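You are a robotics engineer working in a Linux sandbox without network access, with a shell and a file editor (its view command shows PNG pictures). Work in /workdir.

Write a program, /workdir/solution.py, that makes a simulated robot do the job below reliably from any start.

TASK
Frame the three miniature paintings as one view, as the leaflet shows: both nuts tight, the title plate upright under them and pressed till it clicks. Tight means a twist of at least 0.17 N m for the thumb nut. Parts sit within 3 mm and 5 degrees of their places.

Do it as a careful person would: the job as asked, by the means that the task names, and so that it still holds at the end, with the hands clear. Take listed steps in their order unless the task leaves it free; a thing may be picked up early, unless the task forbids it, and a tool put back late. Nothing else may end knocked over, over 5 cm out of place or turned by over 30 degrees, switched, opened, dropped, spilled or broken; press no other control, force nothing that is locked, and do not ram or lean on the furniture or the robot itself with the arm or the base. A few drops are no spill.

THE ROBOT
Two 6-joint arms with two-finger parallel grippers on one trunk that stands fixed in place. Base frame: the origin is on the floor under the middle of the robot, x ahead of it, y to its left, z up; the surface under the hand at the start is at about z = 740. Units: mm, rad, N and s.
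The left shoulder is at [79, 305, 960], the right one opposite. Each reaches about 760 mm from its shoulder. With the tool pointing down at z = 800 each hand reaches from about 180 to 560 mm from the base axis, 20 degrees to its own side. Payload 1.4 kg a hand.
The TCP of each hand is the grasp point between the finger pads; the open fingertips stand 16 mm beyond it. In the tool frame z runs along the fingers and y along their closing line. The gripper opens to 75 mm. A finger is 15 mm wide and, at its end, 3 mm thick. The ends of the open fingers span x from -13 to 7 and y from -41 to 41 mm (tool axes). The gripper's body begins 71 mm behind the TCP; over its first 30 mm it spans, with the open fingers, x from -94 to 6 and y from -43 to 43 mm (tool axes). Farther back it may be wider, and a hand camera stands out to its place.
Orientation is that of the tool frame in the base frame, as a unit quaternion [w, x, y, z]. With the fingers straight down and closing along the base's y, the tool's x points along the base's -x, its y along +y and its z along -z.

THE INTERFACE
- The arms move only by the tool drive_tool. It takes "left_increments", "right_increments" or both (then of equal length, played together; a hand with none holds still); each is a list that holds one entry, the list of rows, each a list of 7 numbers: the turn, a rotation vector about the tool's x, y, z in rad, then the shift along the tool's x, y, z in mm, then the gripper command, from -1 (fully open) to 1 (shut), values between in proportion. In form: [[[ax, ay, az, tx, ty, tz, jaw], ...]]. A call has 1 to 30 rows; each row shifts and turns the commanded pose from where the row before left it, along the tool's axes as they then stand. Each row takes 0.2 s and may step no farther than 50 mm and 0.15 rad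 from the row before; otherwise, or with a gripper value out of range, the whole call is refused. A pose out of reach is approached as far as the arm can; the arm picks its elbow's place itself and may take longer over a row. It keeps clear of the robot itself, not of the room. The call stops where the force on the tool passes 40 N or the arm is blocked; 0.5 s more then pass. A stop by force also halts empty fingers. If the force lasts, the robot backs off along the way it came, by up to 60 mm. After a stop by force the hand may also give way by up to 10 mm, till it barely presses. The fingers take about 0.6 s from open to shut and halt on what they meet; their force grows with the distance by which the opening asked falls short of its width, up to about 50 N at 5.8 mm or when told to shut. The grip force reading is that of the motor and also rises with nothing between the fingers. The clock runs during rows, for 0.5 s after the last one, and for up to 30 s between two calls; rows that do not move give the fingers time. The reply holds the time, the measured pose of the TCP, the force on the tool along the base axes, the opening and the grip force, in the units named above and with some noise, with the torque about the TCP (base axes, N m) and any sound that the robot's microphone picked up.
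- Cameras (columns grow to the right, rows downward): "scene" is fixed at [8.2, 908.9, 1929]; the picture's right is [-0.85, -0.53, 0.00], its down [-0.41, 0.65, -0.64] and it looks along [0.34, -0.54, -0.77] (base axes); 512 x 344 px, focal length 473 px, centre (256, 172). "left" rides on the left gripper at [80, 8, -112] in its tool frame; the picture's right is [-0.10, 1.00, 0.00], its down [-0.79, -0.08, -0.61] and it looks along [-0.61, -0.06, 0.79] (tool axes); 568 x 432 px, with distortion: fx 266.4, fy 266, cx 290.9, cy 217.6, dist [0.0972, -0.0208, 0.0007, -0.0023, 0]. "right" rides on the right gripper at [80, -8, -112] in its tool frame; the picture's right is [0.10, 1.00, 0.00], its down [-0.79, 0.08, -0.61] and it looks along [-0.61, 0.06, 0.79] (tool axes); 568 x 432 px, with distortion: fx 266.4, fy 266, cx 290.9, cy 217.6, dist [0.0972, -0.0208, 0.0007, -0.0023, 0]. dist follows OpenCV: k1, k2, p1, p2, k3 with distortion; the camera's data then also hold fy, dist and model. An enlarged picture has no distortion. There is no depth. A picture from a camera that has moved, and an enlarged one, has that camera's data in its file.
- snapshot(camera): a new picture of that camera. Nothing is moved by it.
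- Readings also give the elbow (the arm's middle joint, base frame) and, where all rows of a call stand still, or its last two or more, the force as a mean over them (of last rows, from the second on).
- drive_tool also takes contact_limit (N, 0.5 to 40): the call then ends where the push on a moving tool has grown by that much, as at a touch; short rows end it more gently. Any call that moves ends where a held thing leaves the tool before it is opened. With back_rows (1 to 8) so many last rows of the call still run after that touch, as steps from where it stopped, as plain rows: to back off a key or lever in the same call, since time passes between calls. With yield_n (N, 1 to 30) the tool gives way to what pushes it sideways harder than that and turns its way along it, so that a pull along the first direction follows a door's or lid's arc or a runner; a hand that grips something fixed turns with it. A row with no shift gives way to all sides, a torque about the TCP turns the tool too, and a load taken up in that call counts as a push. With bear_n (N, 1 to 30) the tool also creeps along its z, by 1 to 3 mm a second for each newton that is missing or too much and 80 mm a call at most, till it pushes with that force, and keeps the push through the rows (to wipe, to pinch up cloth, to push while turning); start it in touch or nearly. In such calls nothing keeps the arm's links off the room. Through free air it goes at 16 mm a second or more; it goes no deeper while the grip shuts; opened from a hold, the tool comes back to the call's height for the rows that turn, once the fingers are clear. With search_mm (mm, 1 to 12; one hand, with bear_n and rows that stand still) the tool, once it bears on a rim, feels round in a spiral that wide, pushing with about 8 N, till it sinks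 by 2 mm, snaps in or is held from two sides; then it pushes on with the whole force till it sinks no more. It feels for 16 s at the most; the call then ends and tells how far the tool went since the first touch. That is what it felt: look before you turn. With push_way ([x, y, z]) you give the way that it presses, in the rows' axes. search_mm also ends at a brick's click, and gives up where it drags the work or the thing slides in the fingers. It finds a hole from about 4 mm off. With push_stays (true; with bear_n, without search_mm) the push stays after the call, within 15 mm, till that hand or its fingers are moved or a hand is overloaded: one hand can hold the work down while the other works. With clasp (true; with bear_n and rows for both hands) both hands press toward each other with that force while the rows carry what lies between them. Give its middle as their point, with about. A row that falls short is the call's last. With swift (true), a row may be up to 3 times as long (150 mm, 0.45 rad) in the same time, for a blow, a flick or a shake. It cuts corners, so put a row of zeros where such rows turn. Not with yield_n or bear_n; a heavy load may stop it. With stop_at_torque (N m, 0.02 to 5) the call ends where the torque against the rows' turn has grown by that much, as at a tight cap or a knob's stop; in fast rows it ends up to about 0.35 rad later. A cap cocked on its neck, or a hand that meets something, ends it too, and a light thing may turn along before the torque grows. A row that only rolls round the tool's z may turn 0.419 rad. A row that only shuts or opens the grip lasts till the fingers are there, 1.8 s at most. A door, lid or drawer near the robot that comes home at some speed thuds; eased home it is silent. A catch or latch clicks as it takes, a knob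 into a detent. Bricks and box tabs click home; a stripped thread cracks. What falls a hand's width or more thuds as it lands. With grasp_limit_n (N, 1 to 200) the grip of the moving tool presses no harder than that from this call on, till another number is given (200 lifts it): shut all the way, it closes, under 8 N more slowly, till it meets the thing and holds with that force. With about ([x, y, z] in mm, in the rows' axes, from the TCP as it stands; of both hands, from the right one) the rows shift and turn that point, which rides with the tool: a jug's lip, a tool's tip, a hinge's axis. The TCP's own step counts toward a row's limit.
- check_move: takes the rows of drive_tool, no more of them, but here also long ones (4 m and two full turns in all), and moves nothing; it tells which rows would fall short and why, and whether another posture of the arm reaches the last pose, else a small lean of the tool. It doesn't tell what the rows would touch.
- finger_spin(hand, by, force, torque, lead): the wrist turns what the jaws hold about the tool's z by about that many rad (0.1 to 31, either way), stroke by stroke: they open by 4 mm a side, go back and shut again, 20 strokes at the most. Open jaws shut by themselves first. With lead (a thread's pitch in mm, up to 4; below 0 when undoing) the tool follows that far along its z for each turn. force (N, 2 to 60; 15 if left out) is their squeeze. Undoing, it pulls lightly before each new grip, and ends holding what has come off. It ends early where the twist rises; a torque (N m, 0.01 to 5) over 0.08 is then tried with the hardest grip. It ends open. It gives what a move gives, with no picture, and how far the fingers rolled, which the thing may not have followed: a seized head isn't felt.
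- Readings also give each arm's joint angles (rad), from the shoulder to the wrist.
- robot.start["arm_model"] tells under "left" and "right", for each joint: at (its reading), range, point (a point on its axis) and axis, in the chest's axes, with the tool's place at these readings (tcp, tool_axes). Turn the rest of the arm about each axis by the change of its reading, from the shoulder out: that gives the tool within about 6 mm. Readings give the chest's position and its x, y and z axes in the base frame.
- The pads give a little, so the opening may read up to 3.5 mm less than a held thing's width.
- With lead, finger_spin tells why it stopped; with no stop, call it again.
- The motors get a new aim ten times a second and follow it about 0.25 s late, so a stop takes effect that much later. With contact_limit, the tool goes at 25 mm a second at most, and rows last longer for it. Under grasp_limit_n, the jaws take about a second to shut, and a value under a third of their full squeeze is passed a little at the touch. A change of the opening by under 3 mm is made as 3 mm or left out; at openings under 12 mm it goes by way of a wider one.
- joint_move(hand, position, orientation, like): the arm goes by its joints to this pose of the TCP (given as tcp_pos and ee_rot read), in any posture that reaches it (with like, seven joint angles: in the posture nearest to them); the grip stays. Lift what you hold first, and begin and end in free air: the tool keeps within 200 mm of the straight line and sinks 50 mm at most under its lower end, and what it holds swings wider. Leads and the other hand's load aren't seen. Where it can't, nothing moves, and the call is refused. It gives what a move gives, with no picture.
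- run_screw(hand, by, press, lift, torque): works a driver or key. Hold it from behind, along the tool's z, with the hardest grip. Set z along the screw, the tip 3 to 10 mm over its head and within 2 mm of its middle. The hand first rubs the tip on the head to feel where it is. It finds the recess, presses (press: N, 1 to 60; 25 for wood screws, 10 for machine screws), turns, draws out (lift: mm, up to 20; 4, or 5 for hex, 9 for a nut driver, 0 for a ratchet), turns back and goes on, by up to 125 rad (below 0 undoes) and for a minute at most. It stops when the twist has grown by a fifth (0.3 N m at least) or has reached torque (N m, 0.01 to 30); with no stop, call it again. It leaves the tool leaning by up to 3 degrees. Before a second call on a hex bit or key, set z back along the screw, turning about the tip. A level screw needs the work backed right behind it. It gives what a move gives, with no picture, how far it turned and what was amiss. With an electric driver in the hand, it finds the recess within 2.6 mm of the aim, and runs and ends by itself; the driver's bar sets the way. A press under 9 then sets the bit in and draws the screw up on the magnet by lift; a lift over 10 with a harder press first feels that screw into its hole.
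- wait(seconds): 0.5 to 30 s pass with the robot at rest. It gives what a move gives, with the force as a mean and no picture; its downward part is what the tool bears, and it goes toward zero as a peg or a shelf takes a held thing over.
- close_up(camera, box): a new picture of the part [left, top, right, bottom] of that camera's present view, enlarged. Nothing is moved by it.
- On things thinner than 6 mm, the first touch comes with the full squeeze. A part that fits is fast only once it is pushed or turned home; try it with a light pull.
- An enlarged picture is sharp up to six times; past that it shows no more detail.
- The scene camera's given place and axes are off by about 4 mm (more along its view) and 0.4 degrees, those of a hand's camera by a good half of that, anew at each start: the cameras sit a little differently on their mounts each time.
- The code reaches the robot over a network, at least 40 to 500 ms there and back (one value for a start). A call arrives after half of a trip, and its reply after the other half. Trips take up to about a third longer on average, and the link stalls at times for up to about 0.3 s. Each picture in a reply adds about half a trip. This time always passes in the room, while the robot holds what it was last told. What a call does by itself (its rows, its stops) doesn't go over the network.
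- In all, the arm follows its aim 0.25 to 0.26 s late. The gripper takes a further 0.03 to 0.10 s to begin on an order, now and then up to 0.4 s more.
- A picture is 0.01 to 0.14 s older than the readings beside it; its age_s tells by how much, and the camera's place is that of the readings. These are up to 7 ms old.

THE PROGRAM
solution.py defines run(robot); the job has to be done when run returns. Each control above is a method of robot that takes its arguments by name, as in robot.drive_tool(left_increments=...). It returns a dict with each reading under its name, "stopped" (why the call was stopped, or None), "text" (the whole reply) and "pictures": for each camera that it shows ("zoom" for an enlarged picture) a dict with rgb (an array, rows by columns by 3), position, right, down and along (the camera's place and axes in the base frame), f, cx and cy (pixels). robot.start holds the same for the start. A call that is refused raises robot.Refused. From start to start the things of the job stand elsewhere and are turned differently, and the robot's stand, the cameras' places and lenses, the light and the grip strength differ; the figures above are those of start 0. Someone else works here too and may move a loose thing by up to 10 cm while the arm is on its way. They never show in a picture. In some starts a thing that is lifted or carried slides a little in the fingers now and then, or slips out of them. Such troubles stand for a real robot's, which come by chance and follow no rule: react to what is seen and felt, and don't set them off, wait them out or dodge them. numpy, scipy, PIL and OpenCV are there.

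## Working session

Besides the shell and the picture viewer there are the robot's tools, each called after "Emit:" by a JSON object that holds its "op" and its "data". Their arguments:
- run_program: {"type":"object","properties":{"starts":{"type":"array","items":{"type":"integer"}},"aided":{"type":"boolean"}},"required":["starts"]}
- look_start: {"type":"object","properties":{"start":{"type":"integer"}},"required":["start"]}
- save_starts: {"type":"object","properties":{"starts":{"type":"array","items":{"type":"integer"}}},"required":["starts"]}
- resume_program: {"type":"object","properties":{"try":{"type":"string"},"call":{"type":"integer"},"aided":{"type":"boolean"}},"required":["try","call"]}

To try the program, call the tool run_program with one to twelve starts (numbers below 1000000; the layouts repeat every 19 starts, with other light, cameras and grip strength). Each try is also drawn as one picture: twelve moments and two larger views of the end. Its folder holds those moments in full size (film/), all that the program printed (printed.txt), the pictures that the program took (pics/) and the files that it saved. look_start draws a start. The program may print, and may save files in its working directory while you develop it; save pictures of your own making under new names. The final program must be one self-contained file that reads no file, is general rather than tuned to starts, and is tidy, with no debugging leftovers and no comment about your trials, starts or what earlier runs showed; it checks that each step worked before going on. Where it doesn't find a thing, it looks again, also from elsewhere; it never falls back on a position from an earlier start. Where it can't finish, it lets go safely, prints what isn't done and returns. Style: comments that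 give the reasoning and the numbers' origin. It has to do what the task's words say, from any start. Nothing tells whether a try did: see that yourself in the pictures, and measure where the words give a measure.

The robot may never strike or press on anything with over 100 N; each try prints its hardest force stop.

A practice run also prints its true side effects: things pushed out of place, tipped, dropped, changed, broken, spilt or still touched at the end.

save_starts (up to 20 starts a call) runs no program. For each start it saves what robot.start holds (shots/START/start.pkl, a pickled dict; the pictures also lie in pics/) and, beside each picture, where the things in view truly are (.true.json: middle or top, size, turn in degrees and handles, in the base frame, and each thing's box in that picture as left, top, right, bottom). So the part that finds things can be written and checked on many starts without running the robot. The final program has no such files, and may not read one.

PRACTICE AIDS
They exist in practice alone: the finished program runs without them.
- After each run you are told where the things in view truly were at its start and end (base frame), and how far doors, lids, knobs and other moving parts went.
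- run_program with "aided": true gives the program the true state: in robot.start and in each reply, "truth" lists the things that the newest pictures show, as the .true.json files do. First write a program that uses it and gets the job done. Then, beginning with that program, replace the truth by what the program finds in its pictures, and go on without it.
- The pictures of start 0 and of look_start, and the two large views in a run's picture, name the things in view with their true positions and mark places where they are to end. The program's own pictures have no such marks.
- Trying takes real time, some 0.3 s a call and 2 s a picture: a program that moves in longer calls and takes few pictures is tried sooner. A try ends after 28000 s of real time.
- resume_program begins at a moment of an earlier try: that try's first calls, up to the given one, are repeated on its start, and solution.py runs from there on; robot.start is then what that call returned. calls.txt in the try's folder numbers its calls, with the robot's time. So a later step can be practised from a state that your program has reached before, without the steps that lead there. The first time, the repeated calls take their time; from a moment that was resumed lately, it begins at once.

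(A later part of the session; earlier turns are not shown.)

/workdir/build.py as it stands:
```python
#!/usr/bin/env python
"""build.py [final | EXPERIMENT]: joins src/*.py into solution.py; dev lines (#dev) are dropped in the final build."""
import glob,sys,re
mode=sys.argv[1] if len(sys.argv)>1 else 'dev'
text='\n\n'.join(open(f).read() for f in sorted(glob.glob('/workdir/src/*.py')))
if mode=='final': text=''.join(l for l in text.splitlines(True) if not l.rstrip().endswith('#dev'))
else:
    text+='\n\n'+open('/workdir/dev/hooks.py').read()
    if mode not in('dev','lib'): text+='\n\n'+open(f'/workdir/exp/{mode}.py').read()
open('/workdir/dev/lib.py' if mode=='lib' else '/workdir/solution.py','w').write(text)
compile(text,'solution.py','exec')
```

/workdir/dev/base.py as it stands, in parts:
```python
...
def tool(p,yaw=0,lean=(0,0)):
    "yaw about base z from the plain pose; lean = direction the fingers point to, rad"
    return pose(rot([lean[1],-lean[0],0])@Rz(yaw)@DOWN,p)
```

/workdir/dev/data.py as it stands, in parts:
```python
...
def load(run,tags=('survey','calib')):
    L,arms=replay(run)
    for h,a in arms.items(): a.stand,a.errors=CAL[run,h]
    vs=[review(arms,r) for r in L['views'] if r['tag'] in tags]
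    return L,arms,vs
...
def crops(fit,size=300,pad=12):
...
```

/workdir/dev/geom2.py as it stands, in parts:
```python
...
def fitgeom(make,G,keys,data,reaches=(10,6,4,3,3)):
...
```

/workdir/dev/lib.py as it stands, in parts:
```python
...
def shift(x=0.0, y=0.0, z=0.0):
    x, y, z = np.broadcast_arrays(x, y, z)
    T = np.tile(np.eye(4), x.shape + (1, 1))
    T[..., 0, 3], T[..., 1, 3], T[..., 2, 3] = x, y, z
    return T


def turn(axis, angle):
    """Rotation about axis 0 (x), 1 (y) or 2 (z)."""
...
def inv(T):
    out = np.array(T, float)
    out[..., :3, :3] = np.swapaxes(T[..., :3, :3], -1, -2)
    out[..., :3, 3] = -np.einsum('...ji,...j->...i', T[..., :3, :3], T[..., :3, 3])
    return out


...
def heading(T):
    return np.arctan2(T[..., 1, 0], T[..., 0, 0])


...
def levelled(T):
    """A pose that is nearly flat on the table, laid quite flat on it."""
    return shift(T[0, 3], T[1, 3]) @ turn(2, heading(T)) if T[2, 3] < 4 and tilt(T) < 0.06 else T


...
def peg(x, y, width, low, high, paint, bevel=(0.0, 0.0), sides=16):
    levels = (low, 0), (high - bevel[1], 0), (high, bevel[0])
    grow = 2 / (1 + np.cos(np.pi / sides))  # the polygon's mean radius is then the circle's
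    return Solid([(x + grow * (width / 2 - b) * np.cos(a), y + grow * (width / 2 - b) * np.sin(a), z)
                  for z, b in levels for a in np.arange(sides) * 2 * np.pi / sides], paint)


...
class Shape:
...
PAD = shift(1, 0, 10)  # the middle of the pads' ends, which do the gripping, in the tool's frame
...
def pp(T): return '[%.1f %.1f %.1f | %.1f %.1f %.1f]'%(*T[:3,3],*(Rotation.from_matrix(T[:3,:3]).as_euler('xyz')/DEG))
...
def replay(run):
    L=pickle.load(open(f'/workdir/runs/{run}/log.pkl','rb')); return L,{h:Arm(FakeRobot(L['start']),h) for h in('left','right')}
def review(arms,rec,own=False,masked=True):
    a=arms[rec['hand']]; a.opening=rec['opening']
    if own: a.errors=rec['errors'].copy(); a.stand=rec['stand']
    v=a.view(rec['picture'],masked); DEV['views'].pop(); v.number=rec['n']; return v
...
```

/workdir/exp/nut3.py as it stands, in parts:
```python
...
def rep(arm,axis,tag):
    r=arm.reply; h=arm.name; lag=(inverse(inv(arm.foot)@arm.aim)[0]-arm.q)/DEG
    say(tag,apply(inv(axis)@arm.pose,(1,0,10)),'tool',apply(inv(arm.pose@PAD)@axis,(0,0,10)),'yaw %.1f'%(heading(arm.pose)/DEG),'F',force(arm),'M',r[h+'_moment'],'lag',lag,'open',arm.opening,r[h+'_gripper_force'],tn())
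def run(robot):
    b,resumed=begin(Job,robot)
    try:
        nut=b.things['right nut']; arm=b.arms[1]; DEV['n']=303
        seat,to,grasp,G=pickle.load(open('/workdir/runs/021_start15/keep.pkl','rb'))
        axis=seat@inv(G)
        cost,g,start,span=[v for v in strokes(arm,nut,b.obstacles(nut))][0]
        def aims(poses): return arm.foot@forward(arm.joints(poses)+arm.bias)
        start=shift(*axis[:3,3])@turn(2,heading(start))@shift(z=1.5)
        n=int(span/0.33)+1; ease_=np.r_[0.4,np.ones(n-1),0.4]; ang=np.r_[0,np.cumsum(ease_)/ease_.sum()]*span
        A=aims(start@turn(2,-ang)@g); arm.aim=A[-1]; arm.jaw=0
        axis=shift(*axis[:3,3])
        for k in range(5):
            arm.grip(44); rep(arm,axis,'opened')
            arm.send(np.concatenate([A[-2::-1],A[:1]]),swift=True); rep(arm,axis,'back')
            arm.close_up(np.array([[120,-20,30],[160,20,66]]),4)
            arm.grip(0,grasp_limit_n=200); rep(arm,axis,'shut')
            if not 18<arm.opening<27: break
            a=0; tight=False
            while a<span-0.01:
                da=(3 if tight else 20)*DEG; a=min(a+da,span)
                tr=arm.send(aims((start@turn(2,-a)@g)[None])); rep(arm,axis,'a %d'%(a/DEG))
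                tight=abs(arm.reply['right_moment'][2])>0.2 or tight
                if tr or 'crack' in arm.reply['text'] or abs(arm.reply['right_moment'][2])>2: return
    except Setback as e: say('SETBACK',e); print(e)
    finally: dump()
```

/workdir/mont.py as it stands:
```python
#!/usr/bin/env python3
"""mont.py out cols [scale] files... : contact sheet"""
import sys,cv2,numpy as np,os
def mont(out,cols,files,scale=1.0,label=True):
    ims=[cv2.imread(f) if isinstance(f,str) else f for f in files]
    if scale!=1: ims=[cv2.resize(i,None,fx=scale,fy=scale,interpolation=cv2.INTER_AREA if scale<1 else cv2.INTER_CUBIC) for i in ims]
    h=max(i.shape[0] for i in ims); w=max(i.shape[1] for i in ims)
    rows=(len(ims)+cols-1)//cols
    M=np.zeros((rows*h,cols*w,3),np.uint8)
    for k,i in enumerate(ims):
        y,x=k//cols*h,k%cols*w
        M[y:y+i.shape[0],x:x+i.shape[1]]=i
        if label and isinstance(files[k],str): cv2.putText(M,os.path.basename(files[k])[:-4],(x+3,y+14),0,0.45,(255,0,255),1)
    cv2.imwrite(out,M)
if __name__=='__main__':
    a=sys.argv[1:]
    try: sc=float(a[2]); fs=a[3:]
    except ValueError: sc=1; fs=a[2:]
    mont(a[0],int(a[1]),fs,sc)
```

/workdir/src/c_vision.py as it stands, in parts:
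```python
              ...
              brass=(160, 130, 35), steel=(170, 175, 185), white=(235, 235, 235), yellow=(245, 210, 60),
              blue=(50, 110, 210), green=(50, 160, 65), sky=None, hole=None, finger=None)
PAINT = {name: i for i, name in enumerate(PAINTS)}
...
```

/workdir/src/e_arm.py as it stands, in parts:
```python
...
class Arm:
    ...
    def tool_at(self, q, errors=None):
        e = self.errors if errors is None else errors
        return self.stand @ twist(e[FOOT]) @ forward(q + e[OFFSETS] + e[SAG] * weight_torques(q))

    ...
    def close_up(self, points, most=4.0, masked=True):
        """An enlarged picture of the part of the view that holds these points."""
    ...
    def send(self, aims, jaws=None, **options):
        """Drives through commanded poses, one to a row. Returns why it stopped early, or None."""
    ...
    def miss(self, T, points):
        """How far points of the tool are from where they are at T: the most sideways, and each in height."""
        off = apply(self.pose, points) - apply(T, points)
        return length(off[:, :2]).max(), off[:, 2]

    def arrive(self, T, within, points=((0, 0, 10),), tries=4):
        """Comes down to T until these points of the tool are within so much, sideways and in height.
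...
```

```bash
cd /workdir && cat runs/023_start15/log.txt | cut -c1-330; ./py /tmp/v1.py 023_start15 1 306 2>&1 | tail -3; cat /tmp/v1.py
```

```text
 214 #304 opened [ 2.86 -0.47  7.43] tool [ 2.91 -1.01 -2.35] yaw 150.0 F [ 0.7 -1.4  0.1] M [0.01, 0.07, 0.03] lag [ 0.24 -0.07 -0.65  1.14  0.06 -0.35] open 44.4 0.0 ([479.0, -341.0, 784.0], 56.0, 0, {})
 231 #305 back [-20.93  -5.62   3.94] tool [21.44  3.27 -5.99] yaw 24.0 F [0.3 4.6 1.9] M [0.06, -0.07, -0.16] lag [-0.95 -0.02 -0.64 -0.1  -5.18  0.87] open 45.1 0.1 ([481.0, -341.0, 784.0], 56.0, 0, {})
 238 #307 shut [-12.89  -8.03   3.65] tool [15.27 -1.98 -5.82] yaw 24.4 F [-2.   3.3 -0.3] M [0.08, 0.07, -0.01] lag [-0.66 -0.02 -1.1  -0.1  -3.17  0.18] open 0.0 42.1 ([481.0, -341.0, 784.0], 56.0, 0, {})
from lib import *
import sys
L,arms=replay(sys.argv[1]); ns=[int(x) for x in sys.argv[3:]]
ims=[]
for n in ns:
    for r in L['views']:
        if r['n']==n:
            im=np.asarray(r['picture']['rgb'])[...,::-1].copy(); im=(255*(im/255.)**.7).astype(np.uint8); cv2.putText(im,str(n),(4,20),0,.6,(0,255,255),1); ims.append(im)
c=int(sys.argv[2])
while len(ims)%c: ims.append(ims[0]*0)
cv2.imwrite('/tmp/a.jpg',np.vstack([np.hstack(ims[i:i+c]) for i in range(0,len(ims),c)]))
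```

```bash
cd /workdir && python - <<'E'
s=open('exp/nut3.py').read()
s=s.replace("""            arm.send(np.concatenate([A[-2::-1],A[:1]]),swift=True); rep(arm,axis,'back')
            arm.close_up(np.array([[120,-20,30],[160,20,66]]),4)
""","""            B=aims(shift(z=22)@start@turn(2,-ang)@g)
            arm.send(np.concatenate([B[-1:],B[::-1],B[:1],aims(shift(z=np.array([14,8,4,0]))@start@g)]),swift=True); rep(arm,axis,'back')
            aside,up=arm.miss(start@g,[PAD[:3,3]])
            if aside>2 or abs(up[0])>2: arm.arrive(start@g,(2,2)); rep(arm,axis,'arrived')
""").replace("turn(2,heading(start))@shift(z=1.5)","turn(2,heading(start))@shift(z=1.5)")
s=s.replace("        axis=shift(*axis[:3,3])\n","        axis=shift(*axis[:3,3]); start=shift(z=1.5)@start\n")
open('exp/nut3.py','w').write(s)
E
./build.py nut3
```

```text
(no output)
```

Emit:
{"op": "resume_program", "data": {"try": "022_start15", "call": 303, "aided": true}}

```text
start 15: the program ran to its end; ended at 657 s after 80 calls; force stops 0; side effects: none; picture: runs/024_start15/film.png
truly, at the start (base frame, mm): miniature painting middle [373.0, 78.0, 748.0], turned -53.0 degrees; miniature painting middle [518.0, -558.0, 748.0], turned -18.0 degrees; miniature painting middle [360.0, 210.0, 748.0], turned 71.0 degrees; marked long frame rail middle [596.0, -537.0, 750.0], turned -90.0 degrees; long frame rail middle [527.0, 268.0, 750.0], turned 90.0 degrees; short frame rail middle [250.0, 11.0, 750.0], turned -136.0 degrees; short frame rail middle [297.0, -461.0, 750.0], turned 146.0 degrees; thumb nut middle [461.0, 32.0, 747.0], turned -99.0 degrees; thumb nut middle [474.0, 211.0, 747.0], turned -16.0 degrees; title plate middle [473.0, -446.0, 755.0], turned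 -95.0 degrees; plate rest middle [473.0, -446.0, 748.0], turned -95.0 degrees; backing board middle [480.0, -200.0, 767.0], turned -90.0 degrees
truly, at the end (base frame, mm): miniature painting middle [480.0, -124.0, 763.0], turned -90.0 degrees; miniature painting middle [479.0, -201.0, 763.0], turned -90.0 degrees; miniature painting middle [480.0, -277.0, 763.0], turned -91.0 degrees; marked long frame rail middle [426.0, -200.0, 765.0], turned 90.0 degrees; long frame rail middle [534.0, -200.0, 765.0], turned 90.0 degrees; short frame rail middle [480.0, -60.0, 765.0], turned 0.0 degrees; short frame rail middle [479.0, -340.0, 765.0], turned 180.0 degrees; thumb nut middle [479.0, -340.0, 782.0], turned 86.0 degrees; thumb nut middle [474.0, 211.0, 747.0], turned -16.0 degrees; title plate middle [473.0, -446.0, 755.0], turned -95.0 degrees; plate rest middle [473.0, -446.0, 748.0], turned -95.0 degrees; backing board middle [480.0, -200.0, 767.0], turned -90.0 degrees; leaflet middle [766.0, -255.0, 873.0], turned -98.0 degrees
```

```bash
cd /workdir && cat runs/024_start15/log.txt | sed -e 's/ tool \[[^]]*\]//' -e 's/, {})//' -e 's/  */ /g' | cut -c1-230
```

```text
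 12 #304 opened [ 2.86 -0.47 7.43] yaw 150.0 F [ 0.7 -1.4 0.1] M [0.01, 0.08, 0.03] lag [ 0.24 -0.07 -0.65 1.14 0.06 -0.35] open 44.4 0.0 ([479.0, -341.0, 784.0], 56.0, 0
 22 #305 back [ 1.49 0.78 13.24] yaw 23.5 F [-0.5 0.7 3. ] M [-0.02, 0.05, -0.02] lag [ 0.09 0.2 -0.22 0.51 -0.08 0.18] open 44.4 0.1 ([479.0, -341.0, 784.0], 56.0, 0
 29 #306 shut [ 1.49 0.39 12.31] yaw 23.7 F [-0.5 0.5 0.2] M [-0.03, 0.0, -0.03] lag [-0.03 0.03 -0.22 0.51 0.21 0.18] open 22.7 58.4 ([480.0, -340.0, 784.0], 56.0, 0
 35 #307 a 20 [ 2.38 -0.06 12.14] yaw 4.4 F [ 5. 1.3 -0.3] M [-0.11, 0.29, 0.01] lag [ 0.17 0.34 -0.76 0.84 0.06 -0.79] open 22.7 58.5 ([479.0, -341.0, 784.0], 37.0, 0
 41 #308 a 40 [ 0.85 0.4 11.38] yaw -15.2 F [-3.2 0.3 -0.4] M [0.14, 0.22, 0.02] lag [-0.12 -0.02 -0.29 0.41 0.2 -0.88] open 22.7 58.8 ([479.0, -341.0, 784.0], 17.0, 0
 47 #309 a 59 [ 1.16 0.45 12.45] yaw -35.4 F [-6.2 -0.8 0.1] M [0.12, 0.28, 0.1] lag [-0.08 0.23 -0.43 0.47 0.17 -0.69] open 22.7 58.8 ([479.0, -340.0, 784.0], -3.0, 0
 55 #310 a 80 [ 0.83 0.47 11.72] yaw -55.3 F [-3.7 0.1 0. ] M [0.2, 0.32, 0.09] lag [-0.02 0.54 -1.04 1.04 -0.16 -0.87] open 22.7 59.2 ([479.0, -340.0, 784.0], -23.0, 1
 62 #311 a 100 [ 1.9 0.59 11.6 ] yaw -75.4 F [-10.2 0.2 -1.2] M [0.26, -0.13, 0.07] lag [ 0.09 0.51 -0.98 1.04 -0.12 -0.84] open 22.7 59.1 ([479.0, -340.0, 783.0], -43.0, 0
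 69 #312 a 119 [ 1.54 0.69 10.93] yaw -95.5 F [-7.9 -0.2 0. ] M [0.23, 0.04, 0.08] lag [ 0.01 0.37 -0.84 1.01 -0. -0.64] open 22.7 58.9 ([479.0, -340.0, 783.0], -63.0, 0
 76 #313 a 140 [ 2.04 1.08 10.97] yaw -115.4 F [ 2.2 -0.6 0.5] M [0.0, -0.04, 0.07] lag [-0.01 0.27 -0.58 0.94 0.16 -0.73] open 22.7 58.9 ([479.0, -340.0, 783.0], -83.0, 0
 83 #314 a 160 [ 3.05 2.03 11.37] yaw -135.9 F [10.7 -2.6 -0.9] M [-0.05, 0.26, 0.06] lag [ 0.06 0.32 -0.46 1.04 0.37 -0.25] open 22.7 59.4 ([479.0, -340.0, 783.0], -103.0, 0
 90 #315 a 180 [ 3.83 1.81 11.33] yaw -156.2 F [ 5.1 -0.9 0.5] M [-0.17, 0.24, 0.06] lag [ 0.08 0.34 -0.48 1.05 0.61 -0.03] open 22.7 59.7 ([479.0, -340.0, 783.0], -123.0, 0
 96 #316 a 200 [ 3.94 0.67 10.82] yaw -176.1 F [ 6.7 -1.8 1.4] M [-0.21, 0.39, 0.1] lag [ 0.09 0.17 -0.33 0.75 0.67 -0.08] open 22.7 59.1 ([479.0, -340.0, 783.0], -143.0, 0
 103 #317 a 220 [ 3.87 1.14 11.31] yaw 163.8 F [1.4 0.4 1.4] M [-0.14, 0.34, 0.11] lag [ 0.14 0.02 -0.02 0.5 0.5 -0.07] open 22.7 58.8 ([479.0, -340.0, 783.0], -163.0, 0
 108 #318 a 234 [ 2.59 0.37 10.74] yaw 150.3 F [3. 0.4 1. ] M [-0.18, 0.17, 0.04] lag [ 0.18 -0.18 0.05 0.38 0.06 -0.63] open 22.7 59.2 ([479.0, -340.0, 783.0], -177.0, 0
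 111 #319 opened [ 2.43 -0.66 9.22] yaw 149.8 F [ 1.5 -0.9 -0.3] M [0.0, -0.01, 0.03] lag [ 0.18 -0.18 -0.35 0.66 0.06 -0.18] open 43.8 0.0 ([479.0, -340.0, 783.0], -177.0, 0
 119 #320 back [ 0.95 0.79 13.72] yaw 23.8 F [-0.3 0.1 1.2] M [0.02, 0.04, 0.01] lag [-0.03 0.32 -0.34 0.57 0.04 0.06] open 43.8 0.1 ([479.0, -340.0, 783.0], -177.0, 0
 125 #321 shut [ 1.26 0.94 13.64] yaw 23.8 F [-1.7 0.9 0.5] M [0.03, -0.1, 0.0] lag [-0.03 0.32 -0.39 0.68 0.15 0. ] open 22.4 59.7 ([480.0, -340.0, 783.0], -176.0, 0
 133 #322 a 20 [-0.13 1.19 13.35] yaw 4.8 F [ 4.4 -1.3 -0.3] M [-0.09, 0.28, 0.09] lag [-0.12 0.34 -0.41 0.55 -0.05 -0.9 ] open 22.4 59.1 ([480.0, -340.0, 783.0], 165.0, 0
 139 #323 a 40 [ 0.95 0.9 12.63] yaw -15.2 F [ 2.2 -0.1 0.3] M [0.01, 0.35, 0.1] lag [-0.06 0.49 -0.87 0.98 0.08 -0.99] open 22.4 59.1 ([480.0, -340.0, 783.0], 145.0, 0
 146 #324 a 59 [ 0.75 1.08 13.29] yaw -35.1 F [-9.2 -1. 2. ] M [0.32, 0.25, 0.09] lag [-0.19 0.63 -0.95 0.98 0.28 -0.92] open 22.4 58.8 ([479.0, -340.0, 784.0], 125.0, 1
 153 #325 a 80 [ 1.2 1.1 12.49] yaw -55.3 F [-6.2 -0.2 -0.2] M [0.26, 0.24, 0.1] lag [-0.08 0.14 -0.18 0.36 0.13 -0.75] open 22.4 58.8 ([479.0, -340.0, 783.0], 106.0, 0
 159 #326 a 100 [ 1.77 1.25 12.84] yaw -75.7 F [-5.6 0.6 -1.5] M [0.03, -0.03, 0.02] lag [ 0.09 0.4 -0.46 0.64 -0.12 -0.61] open 22.4 59.1 ([479.0, -340.0, 783.0], 86.0, 0
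 165 #327 a 119 [ 2.05 1.81 12.44] yaw -95.5 F [-3.7 -0.2 0.8] M [0.08, 0.02, 0.09] lag [ 0.01 0.6 -0.84 1.13 0.11 -0.7 ] open 22.4 58.8 ([479.0, -340.0, 783.0], 66.0, 0
 171 #328 a 140 [ 2.42 2.45 12.41] yaw -115.4 F [11.2 -1.1 0.3] M [-0.13, 0.19, 0.0] lag [-0.01 0.27 -0.18 0.76 0.22 -0.73] open 22.2 58.6 ([480.0, -340.0, 783.0], 46.0, 0
 178 #329 a 160 [ 3.17 1.64 11.87] yaw -135.7 F [-6.8 1.5 1.2] M [-0.07, -0.11, 0.08] lag [ 0.06 0.14 -0.06 0.58 0.37 -0.53] open 22.2 59.0 ([480.0, -340.0, 783.0], 26.0, 0
 184 #330 a 180 [ 3.71 1.71 12.13] yaw -155.6 F [ 4.1 -0.8 0.9] M [-0.14, 0.16, 0.08] lag [ 0.08 0.11 0.09 0.48 0.49 -0.55] open 22.2 59.0 ([479.0, -340.0, 783.0], 7.0, 0
 190 #331 a 200 [ 4.24 1.71 12.38] yaw -176.0 F [ 8.9 -2.4 -0.1] M [-0.08, 0.44, 0.07] lag [ 0.09 0.17 0.07 0.46 0.67 -0.25] open 22.2 59.2 ([479.0, -340.0, 783.0], -13.0, 0
 197 #332 a 220 [ 4.37 1.05 12.41] yaw 164.0 F [ 2.6 -0.4 0.8] M [-0.1, 0.33, -0.02] lag [ 0.25 0.19 -0.07 0.5 0.38 -0.35] open 22.2 58.8 ([479.0, -340.0, 783.0], -33.0, 0
 201 #333 a 234 [ 2.6 0.39 11.15] yaw 150.3 F [-2.9 0.1 2.9] M [-0.2, -0.2, 0.08] lag [ 0.18 -0.18 0.17 0.21 0.06 -0.63] open 22.2 59.1 ([479.0, -340.0, 782.0], -47.0, 0
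 204 #334 opened [ 2.53 -0.04 10.46] yaw 150.1 F [ 0.6 -0.3 -0.1] M [0.03, 0.06, 0.02] lag [ 0.18 -0.06 -0.23 0.61 0.06 -0.46] open 44.2 0.0 ([479.0, -340.0, 782.0], -47.0, 0
 210 #335 back [ 1.77 1.22 13.76] yaw 23.7 F [-2.4 0.3 0.8] M [0.0, 0.05, -0.02] lag [ 0.09 0.32 -0.34 0.68 0.04 0. ] open 44.2 0.0 ([479.0, -340.0, 782.0], -47.0, 0
 212 #336 arrive [1.71 2.04 1.25] 2.7
 214 #337 arrive [ 0.9 -0.13 0.53] 0.9
 214 #337 arrived [ 0.9 -0.13 13.51] yaw 23.9 F [-1. 0.1 1.2] M [0.01, 0.05, -0.02] lag [ 0.14 0.68 -0.82 1.31 0.15 -0.15] open 44.2 0.1 ([479.0, -340.0, 782.0], -47.0, 0
 217 #338 shut [ 0.49 0.21 12.86] yaw 24.1 F [1. 1.4 0.9] M [-0.04, -0.04, -0.04] lag [ 0.14 0.45 -0.54 1.08 0.03 -0.32] open 22.2 58.6 ([480.0, -340.0, 782.0], -47.0, 0
 222 #339 a 20 [ 0.02 -0.01 12.33] yaw 4.6 F [-3.2 -0.7 1.2] M [-0.11, 0.06, 0.08] lag [ 0.11 0.47 -0.67 1.11 -0.06 -0.72] open 22.2 58.4 ([480.0, -340.0, 782.0], -67.0, 0
 227 #340 a 40 [-0.77 0.55 12.14] yaw -14.9 F [-7.1 -1.6 1.4] M [0.15, 0.07, 0.08] lag [-0.06 0.57 -0.9 1.37 0.02 -1.09] open 22.2 59.3 ([479.0, -340.0, 782.0], -87.0, 0
 232 #341 a 59 [-0.05 0.38 11.48] yaw -35.1 F [-5.4 -0.1 0.8] M [0.13, 0.19, 0.12] lag [-0.02 0.36 -0.69 1.2 0.11 -0.96] open 22.2 59.4 ([479.0, -340.0, 782.0], -107.0, 0
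 237 #342 a 80 [ 1.1 1.12 11.27] yaw -55.5 F [-9. 0.7 0.6] M [0.04, 0.04, 0.09] lag [ 0.15 0.27 -0.49 1.26 0.06 -0.68] open 22.2 59.0 ([479.0, -340.0, 782.0], -127.0, 0
 241 #343 a 100 [ 1.99 1.46 12.22] yaw -75.4 F [-6.6 -0.3 -0.4] M [0.09, -0.13, 0.09] lag [ 0.15 0.24 -0.21 1.03 0.28 -0.82] open 22.2 58.7 ([479.0, -340.0, 782.0], -147.0, 0
 247 #344 a 119 [ 0.29 2.33 11.84] yaw -95.1 F [11.6 -2. 0.5] M [-0.03, 0.22, 0.1] lag [-0.11 0.61 -0.87 1.8 0.28 -0.85] open 22.2 58.7 ([479.0, -340.0, 782.0], -168.0, 0
 252 #345 a 140 [ 3.04 1.97 12.07] yaw -115.5 F [3.5 0.8 0.4] M [-0.11, -0.15, 0.06] lag [ 0.16 0.23 -0.1 1.16 0.56 -0.66] open 22.2 59.1 ([479.0, -340.0, 782.0], 172.0, 0
 257 #346 a 160 [ 3.2 1.98 12.06] yaw -135.7 F [ 8.1 -1.6 0.1] M [-0.11, 0.3, 0.07] lag [ 0.11 0.39 -0.32 1.37 0.77 -0.4 ] open 22.2 59.2 ([479.0, -340.0, 782.0], 152.0, 0
 261 #347 a 180 [ 3.33 1.76 11.58] yaw -155.3 F [ 2.3 -1. 1.4] M [-0.05, 0.01, 0.06] lag [ 0.02 0.07 0.17 0.98 1. -0.76] open 22.2 59.0 ([479.0, -340.0, 782.0], 132.0, 0
 266 #348 a 200 [ 3.81 1.07 11.42] yaw -174.8 F [ 6.3 -1.5 0.6] M [0.0, 0.37, 0.23] lag [ 0.03 0.31 -0.25 1.37 1.18 -1.21] open 22.2 59.0 ([479.0, -340.0, 782.0], 113.0, 0
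 270 #349 a 203 [ 4.17 0.38 11.58] yaw -177.2 F [-0.5 0.4 -0.6] M [-0.15, 0.14, 0.35] lag [ 0.15 0.11 0.1 0.98 1.02 -1.93] open 22.2 59.0 ([479.0, -340.0, 782.0], 110.0, 0
 273 #350 a 205 [ 4.26 1.24 12.28] yaw -180.0 F [ 8.9 -2.8 0.1] M [-0.01, 0.49, 0.35] lag [ 0.12 0.32 -0.08 1.33 1.08 -2.09] open 22.2 59.2 ([479.0, -340.0, 782.0], 108.0, 0
 277 #351 a 208 [ 4.55 0.75 11.99] yaw 177.1 F [ 9.1 -2.3 -1.3] M [-0.1, 0.35, 0.31] lag [ 0.16 0.13 0.2 0.99 1.13 -2.28] open 22.2 59.3 ([479.0, -340.0, 782.0], 105.0, 0
 281 #352 a 211 [ 4.68 0.46 11.89] yaw 174.6 F [ 0.7 -1.3 -0.2] M [-0.1, 0.13, 0.37] lag [ 0.22 0.11 0.18 1.06 1.05 -2.83] open 22.2 59.0 ([479.0, -340.0, 782.0], 102.0, 0
 285 #353 a 214 [ 4.71 0.22 11.25] yaw 171.9 F [-2.3 0.6 1.2] M [-0.17, -0.21, 0.29] lag [ 0.19 -0.07 0.37 0.9 1.18 -3.12] open 22.2 59.1 ([479.0, -340.0, 782.0], 100.0, 0
 289 #354 a 217 [ 3.7 0.43 11.18] yaw 168.9 F [ 5.7 -2.8 -0.1] M [-0.06, 0.16, 0.53] lag [ 0.07 0.09 0.04 1.27 1.19 -2.96] open 22.2 58.7 ([479.0, -340.0, 782.0], 97.0, 0
 293 #355 a 220 [ 2.8 0.49 11.91] yaw 166.7 F [ 6.6 -3.7 -0.8] M [-0.03, 0.39, 0.67] lag [-0.03 0.04 0.31 1.01 1.18 -3.7 ] open 22.2 58.6 ([479.0, -340.0, 782.0], 95.0, 0
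 296 #356 a 223 [ 3.37 0.47 11.41] yaw 163.6 F [ 3.2 -0.9 0.3] M [-0.19, 0.09, 0.53] lag [ 0.12 0.05 0.11 1.28 1.04 -3.65] open 22.2 59.3 ([479.0, -340.0, 782.0], 92.0, 0
 299 #357 a 226 [ 3.36 0.46 11.15] yaw 160.8 F [ 2.5 -2.2 -0.5] M [-0.23, 0.01, 0.56] lag [ 0.18 -0.04 0.17 1.28 0.94 -3.91] open 22.2 59.1 ([479.0, -340.0, 782.0], 91.0, 0
 303 #358 a 229 [ 2.31 1.13 12.07] yaw 157.5 F [ 3.5 -2.1 0.6] M [-0.13, 0.04, 0.63] lag [ 0.15 0.05 0.15 1.29 0.66 -3.62] open 22.4 58.4 ([479.0, -340.0, 782.0], 90.0, 0
 306 #359 a 232 [ 2.26 1.36 11.59] yaw 154.6 F [ 3.1 -2.2 0.5] M [-0.17, -0.05, 0.54] lag [ 0.25 -0.18 0.39 1.14 0.42 -3.81] open 22.7 58.8 ([479.0, -340.0, 782.0], 89.0, 0
 310 #360 a 234 [ 3.49 1.04 11.58] yaw 153.0 F [ 7.2 -2.2 -0.4] M [-0.06, 0.24, 0.63] lag [ 0.41 -0.11 0.25 1.17 0.45 -3.37] open 22.7 60.0 ([479.0, -340.0, 782.0], 89.0, 0
 313 #361 opened [ 2.21 2.75 12.04] yaw 150.7 F [ 1.5 -0.7 0.4] M [-0.02, -0.04, 0.05] lag [ 0.24 0.01 0.08 1.28 0.17 -0.96] open 43.8 0.1 ([479.0, -340.0, 782.0], 89.0, 0
 319 #362 back [ 0.03 0.29 12.85] yaw 24.1 F [-2.1 -1. 1.5] M [0.0, 0.03, -0.02] lag [ 0.03 0.16 -0.02 0.5 0.15 -0.15] open 43.8 0.1 ([479.0, -340.0, 782.0], 89.0, 0
 323 #363 shut [-0.31 0.08 11.32] yaw 24.1 F [-1. -0.2 0.2] M [-0.03, -0.13, 0.03] lag [ 0.03 0.16 -0.42 1.08 0.03 -0.15] open 22.7 59.2 ([479.0, -340.0, 782.0], 89.0, 0
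 328 #364 a 20 [ 1.04 0.1 10.95] yaw 7.5 F [-0.1 -1.1 -0.8] M [0.07, -0.02, 0.63] lag [ 0.22 0.36 -0.85 0.94 0.06 -3.69] open 22.4 59.0 ([479.0, -340.0, 782.0], 88.0, 0
 330 #365 a 23 [ 1.2 -0.46 10.67] yaw 4.8 F [-3.1 -1. 1.4] M [0.09, 0.07, 0.59] lag [ 0.22 0.47 -1.13 1.09 0.06 -4.02] open 22.4 59.1 ([479.0, -340.0, 782.0], 88.0, 0
 334 #366 a 26 [ 0.37 -0.02 11.21] yaw 1.2 F [-6.3 0.4 0.8] M [-0.06, -0.07, 0.35] lag [ 0.08 0.37 -0.81 0.9 0.07 -3.22] open 22.7 59.1 ([479.0, -340.0, 782.0], 88.0, 0
 337 #367 a 29 [-0.11 0.22 11.18] yaw -2.0 F [-8.9 -0.7 0.5] M [0.02, -0.16, 0.5] lag [ 0.04 0.27 -0.61 0.77 -0.02 -2.99] open 22.7 58.8 ([479.0, -340.0, 782.0], 88.0, 0
 340 #368 a 32 [-1.23 0.48 11.05] yaw -5.0 F [-7.5 0. 0.3] M [0.09, -0.1, 0.44] lag [-0.14 0.17 -0.48 0.71 0.02 -2.84] open 22.7 59.4 ([479.0, -340.0, 782.0], 87.0, 0
 344 #369 a 35 [-1.13 0.18 10.69] yaw -8.5 F [-3.9 -0.2 -0.3] M [0.06, 0.03, 0.32] lag [-0.11 0.19 -0.59 0.87 -0.04 -2.39] open 22.7 59.2 ([479.0, -340.0, 782.0], 87.0, 0
 347 #370 a 37 [-1.05 1.15 11.54] yaw -12.0 F [ 5. -0.7 -1.6] M [0.06, 0.02, 0.29] lag [-0.1 0.38 -0.7 1.21 -0.03 -1.97] open 22.4 59.6 ([479.0, -340.0, 782.0], 87.0, 0
 350 #371 a 40 [-0.55 0.33 11.26] yaw -15.3 F [-2.1 -0.4 -0.9] M [0.02, 0.2, 0.12] lag [-0.22 0.4 -0.94 1.37 0.45 -1.53] open 22.2 58.4 ([479.0, -340.0, 782.0], 87.0, 0
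 353 #372 a 43 [-1.07 1.2 10.92] yaw -17.7 F [-2.8 0.1 1.6] M [0.05, 0.11, 0.39] lag [-0.19 0.02 -0.25 0.78 0.14 -2.11] open 22.0 58.7 ([479.0, -340.0, 782.0], 87.0, 0
 357 #373 a 46 [-1.47 1.05 11.1 ] yaw -19.7 F [-4.2 -0.3 -0.6] M [0.04, -0.03, 0.35] lag [-0.35 0.21 -0.59 0.94 0.3 -2.9 ] open 22.0 58.9 ([479.0, -340.0, 782.0], 87.0, 0
 360 #374 a 49 [-1.41 1.37 11.23] yaw -21.9 F [1.2 0.1 0.8] M [0.05, 0.1, 0.43] lag [-0.41 0.5 -1.1 1.37 0.35 -3.72] open 22.0 58.4 ([479.0, -340.0, 782.0], 87.0, 0
 363 #375 a 52 [-1.01 2.12 11.57] yaw -24.9 F [ 5.5 0.8 -0.1] M [0.02, 0.17, 0.44] lag [-0.38 0.39 -0.8 1.22 0.36 -3.73] open 22.0 58.9 ([479.0, -340.0, 782.0], 87.0, 0
 365 #376 a 55 [-1.91 2.11 10.9 ] yaw -27.7 F [-3. 0.5 0. ] M [0.01, 0.11, 0.51] lag [-0.41 0.16 -0.49 0.94 0.09 -3.84] open 22.2 58.9 ([479.0, -340.0, 782.0], 86.0, 0
 369 #377 a 58 [-2.3 2.01 10.65] yaw -31.0 F [-2.3 0. -0.7] M [0.09, 0.19, 0.42] lag [-0.52 0.31 -0.84 1.34 0.23 -3.53] open 22.2 58.7 ([479.0, -340.0, 782.0], 86.0, 0
 371 #378 a 61 [-3.04 3.06 10.95] yaw -36.2 F [-6.9 -0.1 -0.1] M [0.09, 0.03, 0.13] lag [-0.3 0.4 -0.72 1.72 -0.31 -1.6 ] open 21.8 58.6 ([479.0, -340.0, 782.0], 86.0, 0
 374 #379 a 64 [-3.12 4.37 11.22] yaw -39.3 F [-3.4 0.6 0. ] M [0.05, -0.01, 0.19] lag [-0.32 -0.04 0.17 1.17 -0.26 -1.43] open 21.3 59.2 ([479.0, -340.0, 782.0], 86.0, 0
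 377 #380 a 67 [-3.38 4.79 11.27] yaw -41.5 F [-2.9 0.7 0.1] M [0.02, 0.09, 0.32] lag [-0.41 0.36 -0.51 1.8 -0.27 -2.16] open 21.3 59.2 ([479.0, -340.0, 782.0], 86.0, 0
 381 #381 a 71 [-3.57 4.66 10.64] yaw -44.0 F [-2.8 0.7 -0.7] M [-0.07, -0.07, 0.29] lag [-0.45 -0. -0.02 1.32 -0.33 -2.6 ] open 21.1 58.6 ([479.0, -340.0, 782.0], 86.0, 0
 383 #382 a 74 [-4.06 5.5 11.55] yaw -46.8 F [-3.3 0.2 -1.7] M [0.09, 0.09, 0.36] lag [-0.57 0.19 -0.13 1.5 -0.26 -2.73] open 21.1 58.5 ([479.0, -340.0, 782.0], 86.0, 0
 388 #383 STOP right stopped in row 1 (right hand): the held thing left the tool; the commanded pose is now the measured one
 388 #383 TEXT ['stopped in row 1 (right hand): the held thing left the tool; the commanded pose is now the measured one']
 388 #383 a 77 [-10.15 14.68 13.37] yaw -51.4 F [-0.4 0.2 -0.5] M [0.08, -0.03, 0.04] lag [ 0. 0. -0. 0. 0. -0.] open 0.0 42.5 ([479.0, -340.0, 782.0], 86.0, 0
```

```bash
cd /workdir && python - <<'E'
import json,glob
for f in sorted(glob.glob('shots/0/pics/*scene*.true.json'))[:1]:
    for t in json.load(open(f)) if isinstance(json.load(open(f)),list) else json.load(open(f)).values():
        print(t)
E
ls runs/021_start15/fits; cat dev/geom2.py dev/data.py; ./mont.py /tmp/a.jpg 3 runs/021_start15/fits/{269,276,280}*.jpg
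```

```text
0.0
[{'name': 'miniature painting', 'centre': [445.0, 426.0, 748.0], 'size': [70.0, 50.0, 16.0], 'yaw': -34.0, 'tilt': 0, 'foot_top_z': [740.0, 756.0], 'box': [205, 253, 231, 282]}, {'name': 'miniature painting', 'centre': [363.0, -283.0, 748.0], 'size': [70.0, 50.0, 16.0], 'yaw': 96.0, 'tilt': 0, 'foot_top_z': [740.0, 756.0], 'box': [342, 116, 362, 134]}, {'name': 'miniature painting', 'centre': [550.0, 334.0, 748.0], 'size': [70.0, 50.0, 16.0], 'yaw': 70.0, 'tilt': 0, 'foot_top_z': [740.0, 756.0], 'box': [192, 214, 221, 240]}, {'name': 'marked long frame rail', 'centre': [751.0, -395.0, 750.0], 'size': [302.0, 22.0, 20.0], 'yaw': 118.0, 'tilt': 0, 'foot_top_z': [740.0, 760.0], 'box': [269, 49, 278, 100]}, {'name': 'long frame rail', 'centre': [709.0, 356.0, 750.0], 'size': [302.0, 22.0, 20.0], 'yaw': 92.0, 'tilt': 0, 'foot_top_z': [740.0, 760.0], 'box': [125, 175, 192, 249]}, {'name': 'short frame rail', 'centre': [418.0, 218.0, 750.0], 'size': [130.0, 22.0, 20.0], 'yaw': -27.0, 'tilt': 0, 'foot_top_z': [740.0, 760.0], 'box': [259, 213, 279, 235]}, {'name': 'short frame rail', 'centre': [534.0, -269.0, 750.0], 'size': [130.0, 22.0, 20.0], 'yaw': -13.0, 'tilt': 0, 'foot_top_z': [740.0, 760.0], 'box': [292, 99, 323, 120]}, {'name': 'thumb nut', 'centre': [583.0, 247.0, 747.0], 'size': [24.0, 24.0, 14.0], 'yaw': 166.0, 'tilt': 0, 'foot_top_z': [740.0, 754.0], 'box': [210, 198, 218, 206]}, {'name': 'thumb nut', 'centre': [449.0, 527.0, 747.0], 'size': [24.0, 24.0, 14.0], 'yaw': -96.0, 'tilt': 0, 'foot_top_z': [740.0, 754.0], 'box': [190, 290, 199, 300]}, {'name': 'title plate', 'centre': [570.0, -381.0, 755.0], 'size': [48.0, 15.0, 10.0], 'yaw': -92.0, 'tilt': 0, 'foot_top_z': [750.0, 760.0], 'box': [308, 84, 318, 93]}, {'name': 'plate rest', 'centre': [570.0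, -381.0, 748.0], 'size': [70.0, 40.0, 16.0], 'yaw': -92.0, 'tilt': 0, 'foot_top_z': [740.0, 756.0], 'box': [304, 84, 322, 99]}]
269_right_nut.jpg
276_held_right_nut.jpg
277_board.jpg
280_held_right_nut.jpg
281_board.jpg
from lib import *
import sys; sys.path.insert(0,'/workdir')
from mont import mont
def nearest(shape,X):
    A,B=shape.edges[:,0],shape.edges[:,1]; d=B-A
    t=np.clip(((X[:,None]-A)*d).sum(2)/(d*d).sum(1),0,1); Q=A+t[...,None]*d
    k=((Q-X[:,None])**2).sum(2).argmin(1); return Q[np.arange(len(X)),k]
def fitgeom(make,G,keys,data,reaches=(10,6,4,3,3)):
    "data: dicts with views,T (prior),spread,others; cur is added"
    G=dict(G)
    for R in reaches:
        S=make(G); Sp=[make({**G,k:G[k]+.02}) for k in keys]; H=np.eye(len(keys))*.3; g=np.zeros(len(keys)); sc=[]
        for it in data:
            f=refine(it['views'],S,it['T'],it['spread'],it.get('others',()),start=it.get('cur'),reaches=(R,)); it['cur']=T=f.pose; it['fit']=f; sc.append(f.score)
            outs=[o for o in (Outline(v,S,T,it.get('others',()),5) for v in it['views']) if len(o.uv)]
            if not outs: continue
            K=np.concatenate([np.stack([((o.view.project(apply(T,nearest(s,o.points)))-o.view.project(apply(T,o.points)))*o.across).sum(1)/.02 for s in Sp],1) for o in outs])
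            J=np.concatenate([o.jacobian(T,T) for o in outs]); place,st=(np.concatenate(v) for v in zip(*[o.steps(R+3) for o in outs]))
            pull=st*np.exp(-.5*(place/max(R/2.5,1))**2); tot=pull.sum(1); res=(pull*place).sum(1)/(tot+1e-9); w=np.concatenate([o.weight for o in outs])*tot/(tot+.08)/4
            W=np.diag(np.array(it['spread'],float)**-2); d0=untwist(inv(it['T'])@T)
            A=np.linalg.inv((J.T*w)@J+W); Bm=(J.T*w)@K
            H+=(K.T*w)@K-Bm.T@A@Bm; g+=K.T@(w*res)-Bm.T@A@(J.T@(w*res)-W@d0)
        d=np.linalg.solve(H,g)*1.3
        for k,x in zip(keys,d): G[k]=G[k]+x
        print(R,'%.3f'%np.mean(sc),' '.join('%s=%.2f'%(k,G[k]) for k in keys))
    return G
import sys; sys.path.insert(0,'/workdir/dev')
from geom2 import *
import glob,lib
LAY=pickle.load(open('/workdir/dev/layouts.pkl','rb'))
BP={s:[t['centre'][:2] for t in LAY[s] if t['name']=='backing board'] for s in LAY}; BP[9]=[(530,-100)]; BP[0]=[(580,0)]; BP[12]=[(530,-150)]; BP[14]=[(530,0)]
CAL={}
for k in('011','012'): CAL.update(pickle.load(open(f'/workdir/dev/cal{k}.pkl','rb')))
RUNS=sorted({r for r,h in CAL})
def load(run,tags=('survey','calib')):
    L,arms=replay(run)
    for h,a in arms.items(): a.stand,a.errors=CAL[run,h]
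    vs=[review(arms,r) for r in L['views'] if r['tag'] in tags]
    return L,arms,vs
def truth(run):
    s=int(run.split('start')[1])%19; W=turn(2,np.pi/2)@shift(-BP[s][0][0],-BP[s][0][1],-740)
    return [(t['name'],W@shift(*t['centre'][:2],740)@turn(2,t['yaw']*DEG)) for t in LAY[s]]
PAL=np.array([(60,80,70),(255,255,255),(228,197,145),(170,60,40),(255,140,0),(255,255,0),(0,80,255),(0,255,0)],np.float32)
def map_image(M):
    im=(M.shares@PAL)[::-1,:,::-1].astype(np.uint8).copy(); im[M.seen[::-1]==0]=(40,0,40); return im
def px(M,p): return ((p[...,:2]-M.origin)/M.CELL*[1,-1]+[0,M.places.shape[0]-1])
def crops(fit,size=300,pad=12):
    out=[];k=0
    for o in fit.outlines:
        uv=o.view.project(apply(fit.pose,o.points)); c=(uv.min(0)+uv.max(0))/2; r=np.ptp(uv,axis=0).max()/2+pad; s=size/2/r
        A=np.array([[s,0,size/2-s*c[0]],[0,s,size/2-s*c[1]]]); im=cv2.warpAffine(np.asarray(o.view.picture['rgb'])[...,::-1].copy(),A,(size,size),flags=cv2.INTER_CUBIC)
        for p in uv:
            cv2.circle(im,tuple(int(round(x*16)) for x in A@[*p,1]),24,(255,0,255) if fit.hits[k]>.25 else (0,0,255),-1,cv2.LINE_AA,4); k+=1
        out.append(im)
    return out
```

View /tmp/a.jpg

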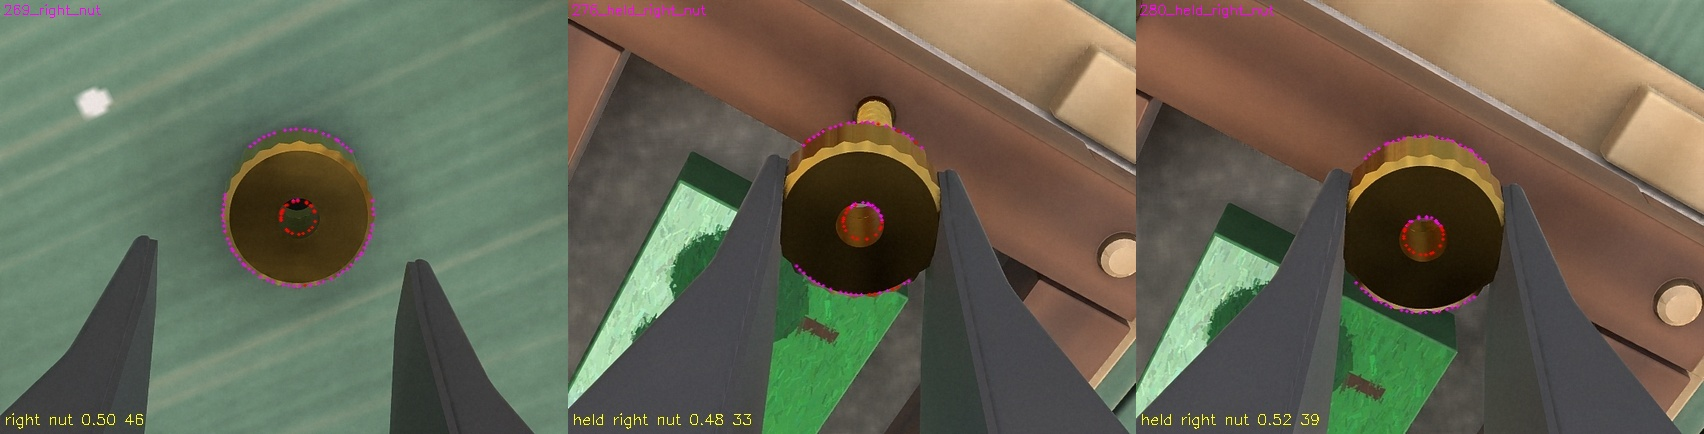

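```bash
cd /workdir && ./build.py lib && cat > /tmp/n1.py <<'E'
import sys; sys.path.insert(0,'/workdir/dev')
from data import *
L,arms=replay('021_start15'); keep=pickle.load(open('/workdir/runs/021_start15/keep.pkl','rb'))
V={r['n']:review(arms,r,True) for r in L['views'] if r['n']>266}
print(V.keys())
a=arms['right']
S=pickle.load(open('/workdir/runs/020_start15/state/266_right_rail.pkl','rb'))
def make(G): return Shape([peg(0,0,G['d'],G['low'],13.95,'brass',(G['bx'],G['bz']),24),peg(0,0,G['top'],13,14,'sky',sides=24),peg(0,0,G['boss'],0,G['low'],'brass'),peg(0,0,G['hole'],13.5,14.05,'hole')])
G=dict(d=23.6,low=6,bx=1.1,bz=1.2,top=21.5,boss=12,hole=6.3)
data=[]
T0=S['things']['right nut']['pose']@shift(1.9,.8,.2)
data.append(dict(views=[V[269]],T=levelled(T0),spread=[4,4,1,.005,.005,.01]))
for n in 276,280:
    a.errors=[r for r in L['views'] if r['n']==n][0]['errors']; tool=a.tool_at(V[n].q)
    data.append(dict(views=[V[n]],T=tool@inv(keep[2])@shift(1,1.2,0),spread=[4,4,1,.01,.01,.01]))
data.append(dict(views=[V[290]],T=shift(140,0,41),spread=[4,4,1,.01,.01,.01]))
G=fitgeom(make,G,['d','low','top','hole'],data,reaches=(16,10,6,4,4,3,3))
for it in data: print(pp(inv(it['T'])@it['cur']),it['fit'].score)
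cv2.imwrite('/tmp/a.jpg',np.hstack([crops(it['fit'],420)[0] for it in data]))
E
./py /tmp/n1.py
```

```text
dict_keys([267, 269, 276, 277, 280, 281, 282, 285, 290])
16 0.418 d=22.98 low=2.08 top=21.50 hole=6.58
10 0.571 d=23.34 low=3.14 top=22.17 hole=6.54
6 0.603 d=23.23 low=3.04 top=22.05 hole=6.56
4 0.595 d=23.17 low=2.99 top=22.03 hole=6.58
4 0.608 d=23.18 low=2.98 top=22.06 hole=6.59
3 0.594 d=23.17 low=3.02 top=22.04 hole=6.60
3 0.591 d=23.20 low=3.11 top=22.04 hole=6.61
[0.3 -0.4 -0.1 | 0.1 0.1 0.1] 0.5284667664910481
[-0.4 -0.1 -0.5 | 0.1 -0.3 0.1] 0.7216636280081004
[-0.4 -0.1 -0.5 | 0.2 -0.3 0.0] 0.7556324470445651
[-0.1 -0.2 0.7 | 0.0 -0.0 0.2] 0.35910496151904436
```

View /tmp/a.jpg

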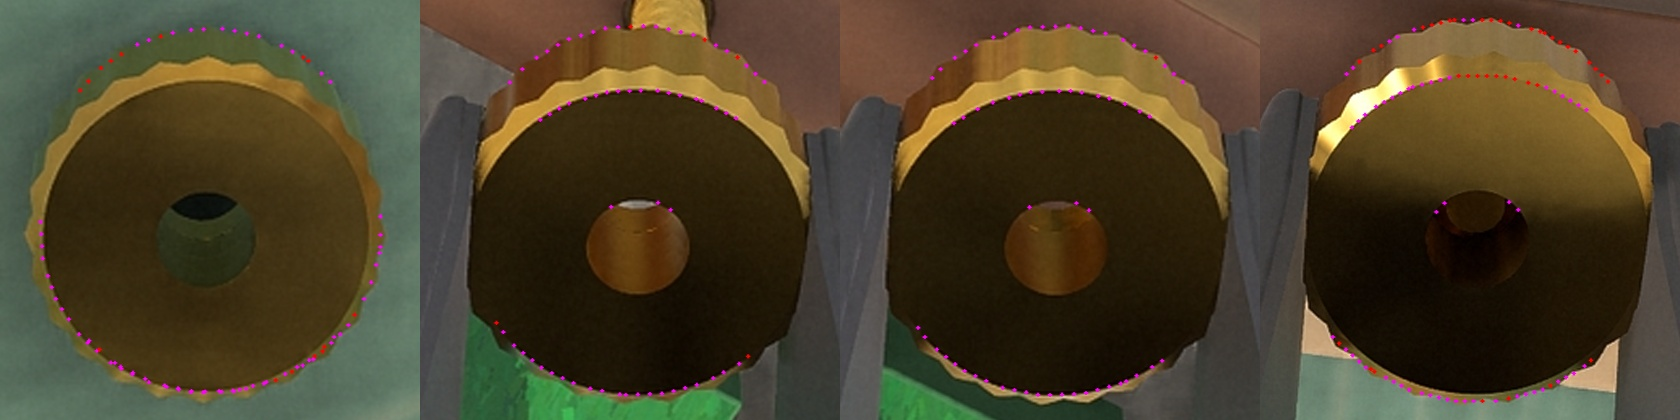

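```bash
cd /workdir && sed -i "s/sky=None, hole=None, finger=None)/sky=None, hole=None, mirror=None, finger=None)/" src/c_vision.py && ./build.py lib && sed -i "s/'sky',sides/'mirror',sides/; s/G=dict(d=23.6,low=6,bx=1.1,bz=1.2,top=21.5/G=dict(d=23.4,low=3,bx=0.7,bz=1.6,top=22/; s/reaches=(16,10,6,4,4,3,3)/reaches=(12,8,6,4,4,3,3)/" /tmp/n1.py && ./py /tmp/n1.py
```

```text
dict_keys([267, 269, 276, 277, 280, 281, 282, 285, 290])
12 0.546 d=23.70 low=4.23 top=22.34 hole=6.59
8 0.556 d=23.46 low=3.46 top=22.08 hole=6.65
6 0.692 d=23.34 low=3.37 top=21.92 hole=6.65
4 0.686 d=23.29 low=3.35 top=21.85 hole=6.67
4 0.693 d=23.31 low=3.41 top=21.87 hole=6.66
3 0.688 d=23.29 low=3.38 top=21.85 hole=6.68
3 0.695 d=23.29 low=3.44 top=21.86 hole=6.67
[0.1 0.0 0.7 | 0.0 -0.0 -0.0] 0.5857489177378195
[-0.3 0.2 0.2 | -0.2 -0.2 0.0] 0.8209032266693979
[-0.3 0.2 0.2 | -0.0 -0.3 0.1] 0.8118108344520001
[0.3 -0.0 -1.4 | 0.2 0.2 0.0] 0.5608193123496186
```

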